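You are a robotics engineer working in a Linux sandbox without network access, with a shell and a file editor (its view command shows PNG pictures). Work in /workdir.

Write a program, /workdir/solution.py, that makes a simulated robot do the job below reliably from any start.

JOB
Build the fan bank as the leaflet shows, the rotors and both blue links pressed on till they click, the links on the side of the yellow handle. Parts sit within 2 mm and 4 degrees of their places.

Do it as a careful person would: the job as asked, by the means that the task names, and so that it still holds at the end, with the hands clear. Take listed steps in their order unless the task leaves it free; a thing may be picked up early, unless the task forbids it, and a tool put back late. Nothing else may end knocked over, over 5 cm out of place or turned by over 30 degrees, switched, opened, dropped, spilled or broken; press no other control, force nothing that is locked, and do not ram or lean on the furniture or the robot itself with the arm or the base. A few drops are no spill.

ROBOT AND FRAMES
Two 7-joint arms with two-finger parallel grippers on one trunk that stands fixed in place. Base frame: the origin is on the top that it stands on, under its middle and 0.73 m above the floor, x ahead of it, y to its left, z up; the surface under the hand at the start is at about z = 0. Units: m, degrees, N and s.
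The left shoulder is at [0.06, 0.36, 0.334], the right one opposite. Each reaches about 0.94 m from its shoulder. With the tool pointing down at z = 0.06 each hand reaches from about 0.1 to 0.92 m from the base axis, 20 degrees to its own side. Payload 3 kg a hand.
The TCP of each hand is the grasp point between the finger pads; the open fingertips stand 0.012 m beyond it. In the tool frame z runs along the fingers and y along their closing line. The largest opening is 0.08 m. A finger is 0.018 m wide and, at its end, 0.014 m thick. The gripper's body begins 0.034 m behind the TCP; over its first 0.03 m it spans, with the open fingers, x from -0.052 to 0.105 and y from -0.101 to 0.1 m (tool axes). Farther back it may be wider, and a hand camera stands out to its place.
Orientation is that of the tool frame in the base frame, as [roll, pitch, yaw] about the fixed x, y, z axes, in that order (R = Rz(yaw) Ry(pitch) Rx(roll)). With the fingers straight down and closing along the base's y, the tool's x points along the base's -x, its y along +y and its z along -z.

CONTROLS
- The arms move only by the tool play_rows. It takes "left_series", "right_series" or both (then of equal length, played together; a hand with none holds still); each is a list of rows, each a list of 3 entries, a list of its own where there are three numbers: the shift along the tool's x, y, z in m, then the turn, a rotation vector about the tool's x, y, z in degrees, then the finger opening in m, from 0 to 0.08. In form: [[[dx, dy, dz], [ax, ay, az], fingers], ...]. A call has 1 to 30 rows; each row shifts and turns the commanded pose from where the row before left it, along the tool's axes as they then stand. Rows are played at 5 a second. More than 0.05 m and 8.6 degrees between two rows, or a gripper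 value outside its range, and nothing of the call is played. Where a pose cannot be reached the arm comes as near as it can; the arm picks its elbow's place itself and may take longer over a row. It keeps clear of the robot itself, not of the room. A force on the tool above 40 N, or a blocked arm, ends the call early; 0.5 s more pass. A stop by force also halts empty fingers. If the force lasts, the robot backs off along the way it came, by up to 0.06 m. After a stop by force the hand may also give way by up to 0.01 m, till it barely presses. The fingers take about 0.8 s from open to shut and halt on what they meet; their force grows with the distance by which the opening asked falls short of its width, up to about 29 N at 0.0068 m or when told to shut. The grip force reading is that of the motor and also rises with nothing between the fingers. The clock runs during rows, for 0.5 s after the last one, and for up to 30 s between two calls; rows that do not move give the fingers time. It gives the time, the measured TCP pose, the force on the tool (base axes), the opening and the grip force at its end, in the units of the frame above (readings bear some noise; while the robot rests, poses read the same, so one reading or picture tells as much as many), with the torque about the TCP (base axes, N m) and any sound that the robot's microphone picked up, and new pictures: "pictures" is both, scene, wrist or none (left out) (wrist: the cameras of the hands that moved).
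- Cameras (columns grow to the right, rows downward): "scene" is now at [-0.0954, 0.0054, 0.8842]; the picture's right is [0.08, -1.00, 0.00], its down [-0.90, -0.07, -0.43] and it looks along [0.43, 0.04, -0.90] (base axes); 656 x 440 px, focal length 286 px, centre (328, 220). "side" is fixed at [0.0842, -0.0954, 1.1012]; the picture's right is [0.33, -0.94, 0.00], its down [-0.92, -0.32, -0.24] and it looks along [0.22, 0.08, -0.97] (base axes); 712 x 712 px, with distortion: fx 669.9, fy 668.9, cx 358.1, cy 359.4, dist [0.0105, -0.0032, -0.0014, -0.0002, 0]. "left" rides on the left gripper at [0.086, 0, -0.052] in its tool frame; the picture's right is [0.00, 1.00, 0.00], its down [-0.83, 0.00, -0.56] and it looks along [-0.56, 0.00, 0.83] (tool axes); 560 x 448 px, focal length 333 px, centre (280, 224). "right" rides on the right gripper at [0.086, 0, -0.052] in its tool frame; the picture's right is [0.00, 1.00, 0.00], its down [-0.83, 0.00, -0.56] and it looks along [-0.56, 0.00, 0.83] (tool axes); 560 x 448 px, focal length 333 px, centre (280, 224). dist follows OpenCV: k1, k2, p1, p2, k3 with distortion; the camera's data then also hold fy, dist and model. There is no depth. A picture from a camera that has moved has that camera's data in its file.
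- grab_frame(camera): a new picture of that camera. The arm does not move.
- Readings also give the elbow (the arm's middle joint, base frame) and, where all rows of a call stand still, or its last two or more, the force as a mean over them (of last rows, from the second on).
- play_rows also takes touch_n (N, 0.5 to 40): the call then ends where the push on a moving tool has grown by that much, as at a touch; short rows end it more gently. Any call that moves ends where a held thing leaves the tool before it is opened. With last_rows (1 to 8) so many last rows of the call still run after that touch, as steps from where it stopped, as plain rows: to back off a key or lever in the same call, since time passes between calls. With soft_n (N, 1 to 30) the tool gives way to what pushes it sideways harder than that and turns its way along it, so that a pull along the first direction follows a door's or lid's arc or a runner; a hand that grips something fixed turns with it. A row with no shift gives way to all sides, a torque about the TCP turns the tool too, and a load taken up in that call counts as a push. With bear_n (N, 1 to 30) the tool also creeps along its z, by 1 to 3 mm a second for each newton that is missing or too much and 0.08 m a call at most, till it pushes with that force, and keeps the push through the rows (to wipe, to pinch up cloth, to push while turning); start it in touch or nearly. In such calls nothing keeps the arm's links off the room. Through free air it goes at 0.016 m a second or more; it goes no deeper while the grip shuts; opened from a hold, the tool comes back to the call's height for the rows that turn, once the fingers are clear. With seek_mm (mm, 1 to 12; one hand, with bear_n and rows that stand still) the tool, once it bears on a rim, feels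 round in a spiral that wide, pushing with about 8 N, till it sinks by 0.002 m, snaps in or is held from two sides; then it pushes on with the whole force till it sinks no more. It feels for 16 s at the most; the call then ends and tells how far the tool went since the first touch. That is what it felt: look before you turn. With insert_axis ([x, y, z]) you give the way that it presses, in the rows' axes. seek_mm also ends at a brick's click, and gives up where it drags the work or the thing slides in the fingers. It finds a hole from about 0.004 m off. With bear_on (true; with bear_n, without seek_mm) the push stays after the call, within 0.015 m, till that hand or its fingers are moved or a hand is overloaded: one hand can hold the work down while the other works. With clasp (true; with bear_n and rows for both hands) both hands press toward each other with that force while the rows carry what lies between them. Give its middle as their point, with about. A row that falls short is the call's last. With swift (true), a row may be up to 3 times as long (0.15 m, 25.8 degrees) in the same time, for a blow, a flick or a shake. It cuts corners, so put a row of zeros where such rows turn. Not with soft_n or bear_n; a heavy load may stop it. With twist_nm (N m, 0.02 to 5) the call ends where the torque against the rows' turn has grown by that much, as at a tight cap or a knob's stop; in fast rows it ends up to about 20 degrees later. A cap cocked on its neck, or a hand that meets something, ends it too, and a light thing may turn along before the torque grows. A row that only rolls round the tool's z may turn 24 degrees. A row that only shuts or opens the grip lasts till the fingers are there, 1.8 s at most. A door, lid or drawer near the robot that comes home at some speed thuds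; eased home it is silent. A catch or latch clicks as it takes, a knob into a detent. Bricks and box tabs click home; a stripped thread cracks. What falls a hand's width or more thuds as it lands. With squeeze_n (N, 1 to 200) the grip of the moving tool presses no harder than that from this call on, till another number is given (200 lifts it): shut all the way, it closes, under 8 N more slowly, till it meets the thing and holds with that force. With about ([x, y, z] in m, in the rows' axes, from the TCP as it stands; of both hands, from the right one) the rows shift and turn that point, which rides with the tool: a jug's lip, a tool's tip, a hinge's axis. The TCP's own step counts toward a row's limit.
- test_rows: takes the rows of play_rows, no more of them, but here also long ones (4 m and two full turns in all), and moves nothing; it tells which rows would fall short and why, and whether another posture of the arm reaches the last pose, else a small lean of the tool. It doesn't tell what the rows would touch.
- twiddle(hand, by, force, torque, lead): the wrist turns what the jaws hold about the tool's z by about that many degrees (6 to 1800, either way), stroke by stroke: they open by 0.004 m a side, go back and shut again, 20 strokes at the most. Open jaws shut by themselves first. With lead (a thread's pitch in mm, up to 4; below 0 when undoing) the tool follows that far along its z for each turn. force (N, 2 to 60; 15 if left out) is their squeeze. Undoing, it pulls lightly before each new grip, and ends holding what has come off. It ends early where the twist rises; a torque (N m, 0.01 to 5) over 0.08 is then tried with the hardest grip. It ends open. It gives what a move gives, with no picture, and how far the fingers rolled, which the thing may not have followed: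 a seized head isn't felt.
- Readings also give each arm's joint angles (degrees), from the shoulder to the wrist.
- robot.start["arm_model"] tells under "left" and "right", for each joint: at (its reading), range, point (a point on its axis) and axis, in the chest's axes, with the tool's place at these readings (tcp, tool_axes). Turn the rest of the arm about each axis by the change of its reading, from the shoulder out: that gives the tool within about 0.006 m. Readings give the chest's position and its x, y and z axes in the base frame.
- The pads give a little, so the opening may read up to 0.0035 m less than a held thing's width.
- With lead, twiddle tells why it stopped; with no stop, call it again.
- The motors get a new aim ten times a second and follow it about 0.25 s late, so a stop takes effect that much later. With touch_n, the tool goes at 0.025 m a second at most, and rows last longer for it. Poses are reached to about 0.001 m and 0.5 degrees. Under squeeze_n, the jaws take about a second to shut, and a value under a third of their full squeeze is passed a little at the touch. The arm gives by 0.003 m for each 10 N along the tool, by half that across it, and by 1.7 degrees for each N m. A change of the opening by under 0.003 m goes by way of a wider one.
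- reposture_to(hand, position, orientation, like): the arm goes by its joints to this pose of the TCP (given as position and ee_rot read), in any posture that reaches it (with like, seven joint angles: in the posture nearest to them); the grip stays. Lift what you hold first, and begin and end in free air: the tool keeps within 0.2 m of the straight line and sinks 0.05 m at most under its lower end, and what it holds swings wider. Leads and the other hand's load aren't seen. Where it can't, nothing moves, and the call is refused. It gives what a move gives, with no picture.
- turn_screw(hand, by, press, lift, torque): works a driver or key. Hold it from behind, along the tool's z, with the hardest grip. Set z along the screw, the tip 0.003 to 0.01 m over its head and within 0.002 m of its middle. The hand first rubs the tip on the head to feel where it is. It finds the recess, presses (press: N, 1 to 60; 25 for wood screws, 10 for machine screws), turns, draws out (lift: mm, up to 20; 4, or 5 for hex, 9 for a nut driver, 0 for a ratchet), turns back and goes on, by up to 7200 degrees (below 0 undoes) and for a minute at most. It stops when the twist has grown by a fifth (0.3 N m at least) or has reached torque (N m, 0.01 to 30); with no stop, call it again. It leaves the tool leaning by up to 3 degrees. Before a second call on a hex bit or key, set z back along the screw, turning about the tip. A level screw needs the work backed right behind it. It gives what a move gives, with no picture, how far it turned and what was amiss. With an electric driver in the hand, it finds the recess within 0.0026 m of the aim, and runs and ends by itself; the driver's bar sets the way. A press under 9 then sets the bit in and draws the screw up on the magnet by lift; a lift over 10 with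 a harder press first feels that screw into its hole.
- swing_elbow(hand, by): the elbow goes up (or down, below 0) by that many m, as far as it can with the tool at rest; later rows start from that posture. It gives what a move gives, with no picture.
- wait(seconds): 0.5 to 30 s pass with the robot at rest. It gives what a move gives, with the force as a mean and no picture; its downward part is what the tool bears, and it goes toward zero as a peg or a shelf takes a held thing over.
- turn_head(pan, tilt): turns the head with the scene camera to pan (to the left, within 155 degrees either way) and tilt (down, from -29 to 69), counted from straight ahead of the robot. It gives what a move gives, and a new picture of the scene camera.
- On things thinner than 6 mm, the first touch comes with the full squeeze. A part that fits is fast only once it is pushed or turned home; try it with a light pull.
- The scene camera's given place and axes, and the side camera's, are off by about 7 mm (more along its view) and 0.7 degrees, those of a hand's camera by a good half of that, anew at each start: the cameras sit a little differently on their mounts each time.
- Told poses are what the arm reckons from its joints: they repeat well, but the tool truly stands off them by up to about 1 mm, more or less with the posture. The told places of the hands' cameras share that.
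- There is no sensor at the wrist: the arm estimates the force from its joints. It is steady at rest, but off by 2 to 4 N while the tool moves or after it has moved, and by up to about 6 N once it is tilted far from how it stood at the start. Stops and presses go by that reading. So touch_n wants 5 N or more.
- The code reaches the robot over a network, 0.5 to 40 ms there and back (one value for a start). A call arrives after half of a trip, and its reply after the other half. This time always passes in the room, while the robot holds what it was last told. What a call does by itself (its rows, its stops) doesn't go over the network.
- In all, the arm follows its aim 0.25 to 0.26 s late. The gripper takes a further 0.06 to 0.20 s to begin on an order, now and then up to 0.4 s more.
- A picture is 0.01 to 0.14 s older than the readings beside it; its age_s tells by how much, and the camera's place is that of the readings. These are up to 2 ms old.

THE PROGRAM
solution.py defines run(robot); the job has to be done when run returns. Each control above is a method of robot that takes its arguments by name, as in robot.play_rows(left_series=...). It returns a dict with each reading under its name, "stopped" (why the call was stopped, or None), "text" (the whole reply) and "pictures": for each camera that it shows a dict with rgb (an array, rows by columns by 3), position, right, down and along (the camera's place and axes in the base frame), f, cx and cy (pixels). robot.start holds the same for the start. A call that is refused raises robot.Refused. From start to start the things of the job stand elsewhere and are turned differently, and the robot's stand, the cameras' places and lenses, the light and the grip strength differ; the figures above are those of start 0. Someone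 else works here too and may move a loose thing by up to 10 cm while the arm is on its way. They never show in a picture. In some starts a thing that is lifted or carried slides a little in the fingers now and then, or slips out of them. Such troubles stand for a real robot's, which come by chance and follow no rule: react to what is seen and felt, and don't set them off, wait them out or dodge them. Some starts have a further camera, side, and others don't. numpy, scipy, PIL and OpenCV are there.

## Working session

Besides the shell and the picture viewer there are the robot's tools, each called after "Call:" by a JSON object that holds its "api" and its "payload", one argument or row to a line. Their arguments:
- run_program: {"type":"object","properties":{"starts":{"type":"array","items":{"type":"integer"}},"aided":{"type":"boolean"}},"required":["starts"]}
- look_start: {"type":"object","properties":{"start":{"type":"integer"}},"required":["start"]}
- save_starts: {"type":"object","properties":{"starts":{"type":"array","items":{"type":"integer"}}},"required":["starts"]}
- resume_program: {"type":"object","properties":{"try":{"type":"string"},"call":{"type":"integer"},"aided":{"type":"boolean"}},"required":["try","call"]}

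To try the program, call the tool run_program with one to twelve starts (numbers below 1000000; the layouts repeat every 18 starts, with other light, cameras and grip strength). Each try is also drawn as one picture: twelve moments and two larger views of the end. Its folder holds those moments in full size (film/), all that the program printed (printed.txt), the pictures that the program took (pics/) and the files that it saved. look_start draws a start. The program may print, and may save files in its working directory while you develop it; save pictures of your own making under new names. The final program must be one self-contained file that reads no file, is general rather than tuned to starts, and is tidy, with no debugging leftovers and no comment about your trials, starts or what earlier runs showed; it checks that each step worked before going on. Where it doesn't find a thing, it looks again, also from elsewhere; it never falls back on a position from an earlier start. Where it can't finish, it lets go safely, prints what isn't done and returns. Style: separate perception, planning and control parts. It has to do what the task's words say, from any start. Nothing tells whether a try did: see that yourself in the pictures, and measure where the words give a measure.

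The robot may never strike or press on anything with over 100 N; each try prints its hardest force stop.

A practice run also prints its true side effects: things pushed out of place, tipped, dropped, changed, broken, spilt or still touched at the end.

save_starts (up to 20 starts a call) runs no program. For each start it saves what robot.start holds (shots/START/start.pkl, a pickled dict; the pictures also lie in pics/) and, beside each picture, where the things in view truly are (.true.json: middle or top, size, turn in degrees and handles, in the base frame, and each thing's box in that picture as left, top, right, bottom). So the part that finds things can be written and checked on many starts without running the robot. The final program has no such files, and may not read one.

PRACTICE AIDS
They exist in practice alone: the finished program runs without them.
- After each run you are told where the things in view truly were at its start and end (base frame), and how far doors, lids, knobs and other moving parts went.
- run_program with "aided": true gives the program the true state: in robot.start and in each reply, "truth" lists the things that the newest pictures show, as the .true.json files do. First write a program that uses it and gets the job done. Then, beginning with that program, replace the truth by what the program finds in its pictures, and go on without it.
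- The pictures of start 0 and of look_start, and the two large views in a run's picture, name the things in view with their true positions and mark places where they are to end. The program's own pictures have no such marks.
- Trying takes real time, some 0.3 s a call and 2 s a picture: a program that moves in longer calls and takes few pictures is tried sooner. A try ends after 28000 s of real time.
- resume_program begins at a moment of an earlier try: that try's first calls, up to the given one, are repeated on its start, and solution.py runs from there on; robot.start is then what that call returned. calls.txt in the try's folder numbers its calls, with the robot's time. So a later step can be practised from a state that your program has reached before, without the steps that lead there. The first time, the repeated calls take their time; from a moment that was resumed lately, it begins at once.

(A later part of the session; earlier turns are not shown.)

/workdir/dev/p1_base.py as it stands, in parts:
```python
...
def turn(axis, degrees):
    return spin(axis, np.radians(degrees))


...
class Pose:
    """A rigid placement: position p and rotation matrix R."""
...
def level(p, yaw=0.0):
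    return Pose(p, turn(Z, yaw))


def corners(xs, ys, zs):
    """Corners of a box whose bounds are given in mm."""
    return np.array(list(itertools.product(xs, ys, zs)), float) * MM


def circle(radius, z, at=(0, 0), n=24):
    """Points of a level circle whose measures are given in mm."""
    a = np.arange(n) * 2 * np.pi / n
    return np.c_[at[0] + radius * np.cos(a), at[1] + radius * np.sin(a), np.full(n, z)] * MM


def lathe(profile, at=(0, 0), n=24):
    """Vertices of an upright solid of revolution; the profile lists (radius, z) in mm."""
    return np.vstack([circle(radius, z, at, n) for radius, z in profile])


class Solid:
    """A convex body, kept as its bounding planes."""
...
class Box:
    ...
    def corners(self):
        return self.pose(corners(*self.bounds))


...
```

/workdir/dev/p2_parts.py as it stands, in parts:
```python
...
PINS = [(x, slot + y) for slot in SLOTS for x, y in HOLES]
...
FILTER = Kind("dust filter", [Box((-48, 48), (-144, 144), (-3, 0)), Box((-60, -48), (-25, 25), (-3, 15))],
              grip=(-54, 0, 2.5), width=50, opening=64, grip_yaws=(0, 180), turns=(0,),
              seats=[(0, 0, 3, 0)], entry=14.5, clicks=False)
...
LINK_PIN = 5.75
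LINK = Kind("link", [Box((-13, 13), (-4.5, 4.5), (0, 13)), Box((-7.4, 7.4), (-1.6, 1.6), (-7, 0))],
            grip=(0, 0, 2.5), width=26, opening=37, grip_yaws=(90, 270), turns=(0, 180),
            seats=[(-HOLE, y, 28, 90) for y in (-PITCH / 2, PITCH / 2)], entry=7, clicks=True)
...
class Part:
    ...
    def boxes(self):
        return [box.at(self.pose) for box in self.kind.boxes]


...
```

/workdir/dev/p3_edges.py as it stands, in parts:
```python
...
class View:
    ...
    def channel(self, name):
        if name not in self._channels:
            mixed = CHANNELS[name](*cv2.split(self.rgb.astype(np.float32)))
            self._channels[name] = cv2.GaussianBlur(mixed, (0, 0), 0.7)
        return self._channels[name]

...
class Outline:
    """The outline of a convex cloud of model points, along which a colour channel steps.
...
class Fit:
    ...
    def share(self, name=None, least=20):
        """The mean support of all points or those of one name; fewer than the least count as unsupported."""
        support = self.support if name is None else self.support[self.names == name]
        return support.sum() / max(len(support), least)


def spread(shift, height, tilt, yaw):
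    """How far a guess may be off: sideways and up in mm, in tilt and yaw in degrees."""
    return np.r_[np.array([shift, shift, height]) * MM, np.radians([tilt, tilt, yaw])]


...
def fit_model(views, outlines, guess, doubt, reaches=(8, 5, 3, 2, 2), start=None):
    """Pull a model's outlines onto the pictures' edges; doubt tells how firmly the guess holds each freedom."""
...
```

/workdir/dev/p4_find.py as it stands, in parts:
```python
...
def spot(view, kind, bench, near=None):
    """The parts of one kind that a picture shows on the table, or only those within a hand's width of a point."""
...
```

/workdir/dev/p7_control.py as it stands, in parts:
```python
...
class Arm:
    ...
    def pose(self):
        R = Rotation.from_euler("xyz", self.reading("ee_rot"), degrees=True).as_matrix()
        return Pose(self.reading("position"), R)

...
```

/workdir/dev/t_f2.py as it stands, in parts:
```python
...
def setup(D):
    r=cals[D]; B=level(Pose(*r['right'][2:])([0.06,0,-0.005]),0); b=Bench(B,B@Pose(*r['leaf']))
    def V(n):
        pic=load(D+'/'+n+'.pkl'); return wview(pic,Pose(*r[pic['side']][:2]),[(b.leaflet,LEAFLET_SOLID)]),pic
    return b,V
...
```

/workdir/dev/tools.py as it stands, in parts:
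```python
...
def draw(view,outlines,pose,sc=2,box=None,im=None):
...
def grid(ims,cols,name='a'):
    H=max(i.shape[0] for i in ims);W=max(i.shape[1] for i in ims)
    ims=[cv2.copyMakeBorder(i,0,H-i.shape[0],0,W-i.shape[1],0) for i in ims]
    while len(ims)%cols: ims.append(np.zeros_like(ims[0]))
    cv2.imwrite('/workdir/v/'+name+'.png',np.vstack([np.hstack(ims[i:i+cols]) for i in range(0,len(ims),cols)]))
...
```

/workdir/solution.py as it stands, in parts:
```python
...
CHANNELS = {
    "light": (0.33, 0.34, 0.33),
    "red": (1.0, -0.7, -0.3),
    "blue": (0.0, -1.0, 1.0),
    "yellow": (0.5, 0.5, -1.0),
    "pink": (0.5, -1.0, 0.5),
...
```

```bash
cd /workdir && cat > /tmp/t.py <<'E'
__name__='x'; exec(open('/workdir/dev/t_f2.py').read())
ims=[]
for s,n in ((1,'link4'),(1,'link6'),(3,'link7'),(3,'link6'),(10,'link6'),(6,'link7'),(8,'link8'),(6,'link4')):
    b,V=setup('/workdir/runs/009_start%d'%s); v,pic=V(n); c=np.array(pic['part']['centre'])
    convincing=lambda f,k:True
    p=min(spot(v,LINK,b,c),key=lambda p:np.linalg.norm(p.pose.p-c)); v.rgb0=v.rgb; [v.channel(k) for k in CHANNELS]; v.rgb=(255*(v.rgb/255)**0.7).astype(np.uint8)
    ims.append(draw(v,LOOKS[LINK].outlines,p.pose,5,(460,330)))
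for s in (1,3,6,10):
    b,V=setup('/workdir/runs/009_start%d'%s); v,pic=V('filter3'); t=pic['part']; P=level([*t['centre'][:2],0.026],t['yaw']+90)@Pose([0.006,0,0]); [v.channel(k) for k in CHANNELS]; v.rgb=(255*(v.rgb/255)**0.6).astype(np.uint8)
    ims.append(draw(v,LOOKS[FILTER].outlines,P,0.82)[:330])
grid(ims,4)
E
python /tmp/t.py
```

```text
(no output)
```

View /workdir/v/a.png

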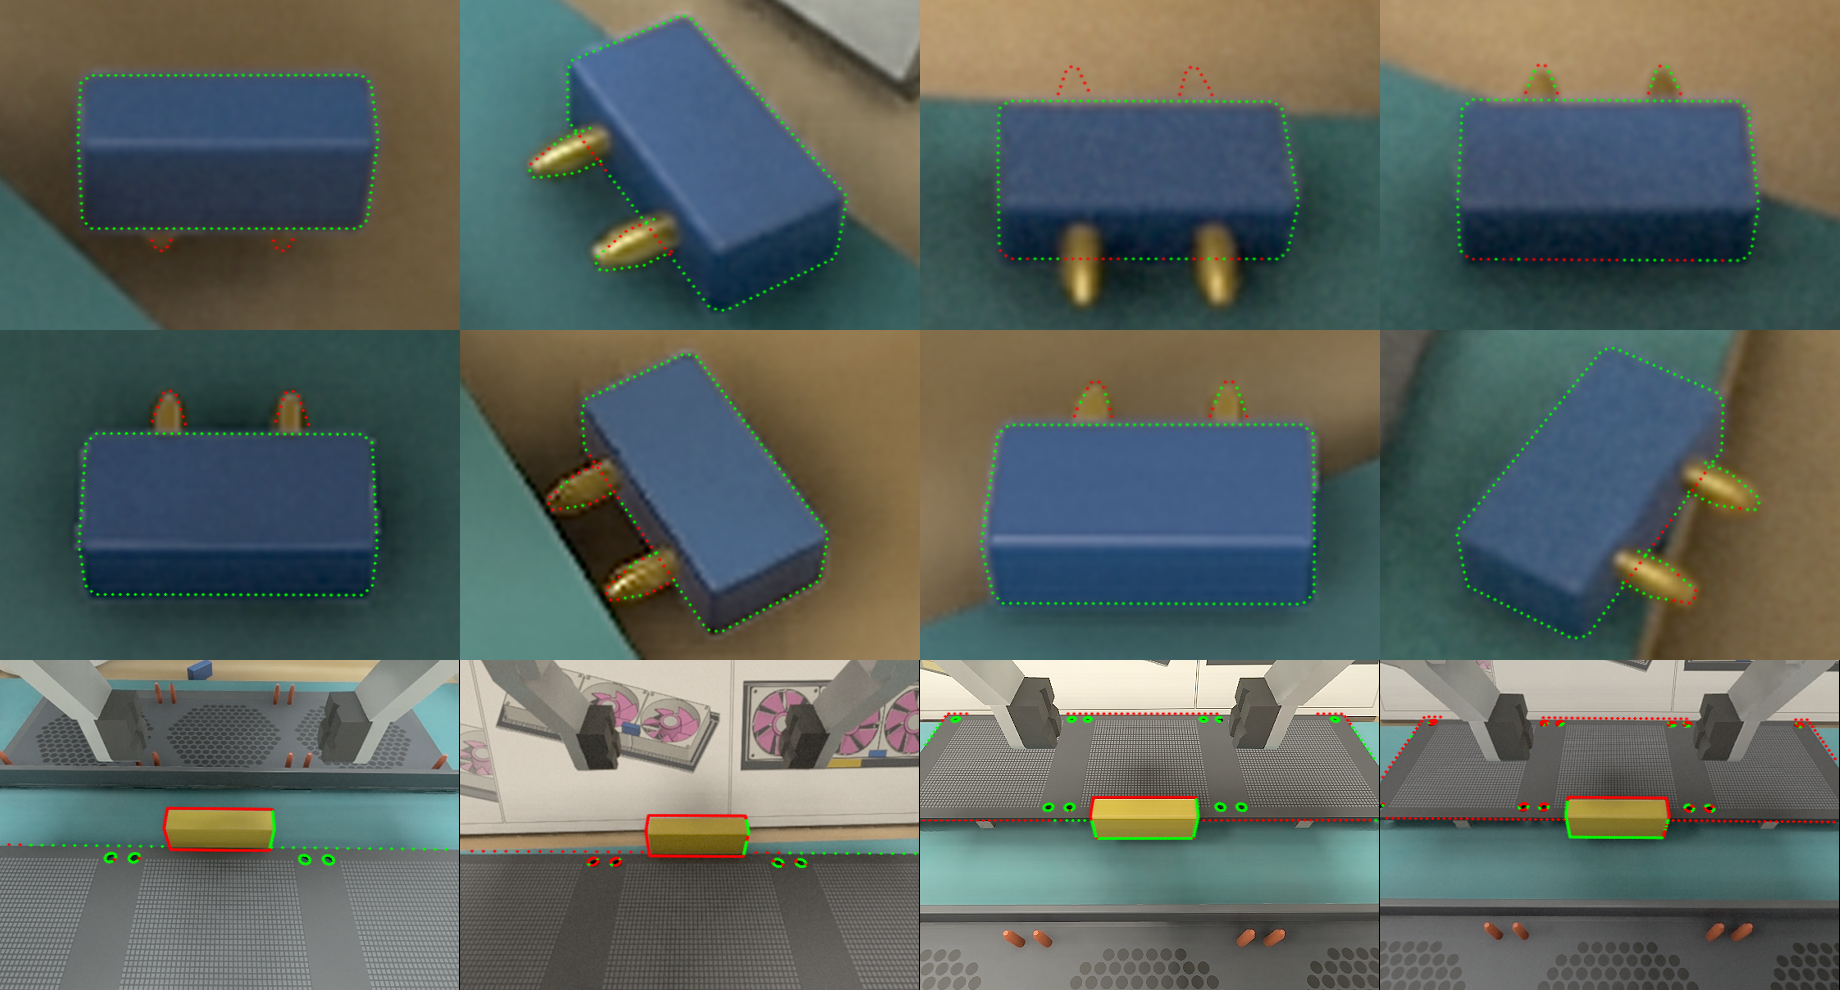

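```bash
cd /workdir && cat > /tmp/t.py <<'E'
__name__='x'; exec(open('/workdir/dev/t_f2.py').read())
def rbox(xs,ys,zs,c):
    B=np.array([xs,ys,zs],float); ins=B+[c,-c]
    return np.vstack([corners(*[B[k] if k==j else ins[k] for k in range(3)]) for j in range(3)])
L=[];F=[]
for D in cals:
    b,V=setup(D)
    for f in sorted(glob.glob(D+'/link*.pkl')):
        v,pic=V(os.path.basename(f)[:-4]); t=pic['part']; c=np.array(t['centre'])
        P=Pose(c,turn(Z,t['yaw'])@turn(X,t['tilt']))@Pose([0,0,-0.003]); Q=Pose(c,turn(Z,t['yaw']+180)@turn(X,t['tilt']))@Pose([0,0,-0.003])
        f=max((fit_model([v],LOOKS[LINK].outlines[:1],p,spread(2,.6,1.5,3),(6,4,3,2)) for p in (P,Q)),key=lambda f:f.share()-np.linalg.norm(f.pose([0,0,.003])-c)*100); L.append((v,f.pose))
    v,pic=V('filter3'); t=pic['part']; P=level([*t['centre'][:2],0.026],t['yaw']+90)@Pose([0.006,0,0]); F.append((v,P))
CHANNELS['g2']=lambda r,g,b:np.minimum(r,1.25*g)-1.5*b
CHANNELS['g3']=lambda r,g,b:np.minimum(r,1.25*g)-2.0*b
CHANNELS['green']=lambda r,g,b:g
CHANNELS['b2']=lambda r,g,b:b-0.8*g-0.2*r
def ev(data,out,doubt):
    fs=[fit_model([v],out,p,doubt,(5,3,2,2)) for v,p in data]
    return ' '.join('%s %.2f(min %.2f)'%(n,np.mean(x:=[f.share(n,1) for f in fs if (f.names==n).sum()>12]),min(x)) for n in sorted({o.name for o in out}))
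def link(body,prof,ch,bch='blue'):
    pins=[lathe(prof,(x,0),12) for x in (-LINK_PIN,LINK_PIN)]
    return [Outline('body',body,bch,1,spacing=1.5,behind=[Solid(p) for p in pins])]+[Outline('pin',p,ch,1,behind=[Solid(body)],spacing=1.5) for p in pins]
d=spread(2,.6,1.5,3); P1=[(1.5,0),(1.6,-3.5),(0.6,-7)]
for ch in ('gold','yellow','g2','g3'): print(ch,ev(L,link(LINK_BODY,P1,ch),d))
for prof in ([(1.3,0),(1.4,-3.5),(0.5,-7)],[(1.6,0),(1.8,-3.5),(0.8,-7)],[(1.5,0),(1.5,-4.5),(0.6,-6.7)]): print(prof,ev(L,link(LINK_BODY,prof,'g2'),d))
for c in (0.6,1,1.4):
  for bch in ('blue','b2'): print('c',c,bch,ev(L,link(rbox((-13,13),(-4.5,4.5),(0,13),c),P1,'g2',bch),d))
for ch in ('teal','green'):
  for c,h in ((0.01,15),(1,15),(1.5,15),(1,14.5)):
    H=rbox((-60,-48),(-25,25),(-3,h),c); S=Solid(H)
    print(ch,c,h,ev(F,[Outline('plate',FILTER.boxes[0].corners(),ch,-1,behind=[S],spacing=6),Outline('handle',H,'yellow',1,spacing=4)]+[Outline('hole',circle(2.5,0,at),'light',-1,behind=[S],spacing=1.5) for at in PINS],spread(2,2,1,2)))
E
python /tmp/t.py
```

```text
gold body 0.88(min 0.72) pin 0.42(min 0.00)
yellow body 0.87(min 0.72) pin 0.68(min 0.05)
g2 body 0.87(min 0.72) pin 0.74(min 0.18)
g3 body 0.88(min 0.72) pin 0.69(min 0.24)
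[(1.3, 0), (1.4, -3.5), (0.5, -7)] body 0.87(min 0.72) pin 0.71(min 0.16)
[(1.6, 0), (1.8, -3.5), (0.8, -7)] body 0.88(min 0.71) pin 0.66(min 0.14)
[(1.5, 0), (1.5, -4.5), (0.6, -6.7)] body 0.87(min 0.71) pin 0.79(min 0.20)
c 0.6 blue body 0.86(min 0.69) pin 0.82(min 0.57)
c 0.6 b2 body 0.84(min 0.65) pin 0.82(min 0.57)
c 1 blue body 0.89(min 0.73) pin 0.78(min 0.25)
c 1 b2 body 0.88(min 0.70) pin 0.78(min 0.26)
c 1.4 blue body 0.82(min 0.65) pin 0.72(min 0.15)
c 1.4 b2 body 0.82(min 0.63) pin 0.72(min 0.15)
teal 0.01 15 handle 0.43(min 0.28) hole 0.92(min 0.82) plate 0.53(min 0.28)
teal 1 15 handle 0.77(min 0.57) hole 0.94(min 0.90) plate 0.54(min 0.27)
teal 1.5 15 handle 0.51(min 0.41) hole 0.94(min 0.90) plate 0.52(min 0.27)
teal 1 14.5 handle 0.57(min 0.37) hole 0.94(min 0.90) plate 0.53(min 0.27)
green 0.01 15 handle 0.39(min 0.20) hole 0.93(min 0.88) plate 0.73(min 0.57)
green 1 15 handle 0.78(min 0.57) hole 0.94(min 0.90) plate 0.73(min 0.57)
green 1.5 15 handle 0.51(min 0.46) hole 0.94(min 0.89) plate 0.72(min 0.56)
green 1 14.5 handle 0.57(min 0.37) hole 0.94(min 0.90) plate 0.73(min 0.56)
```

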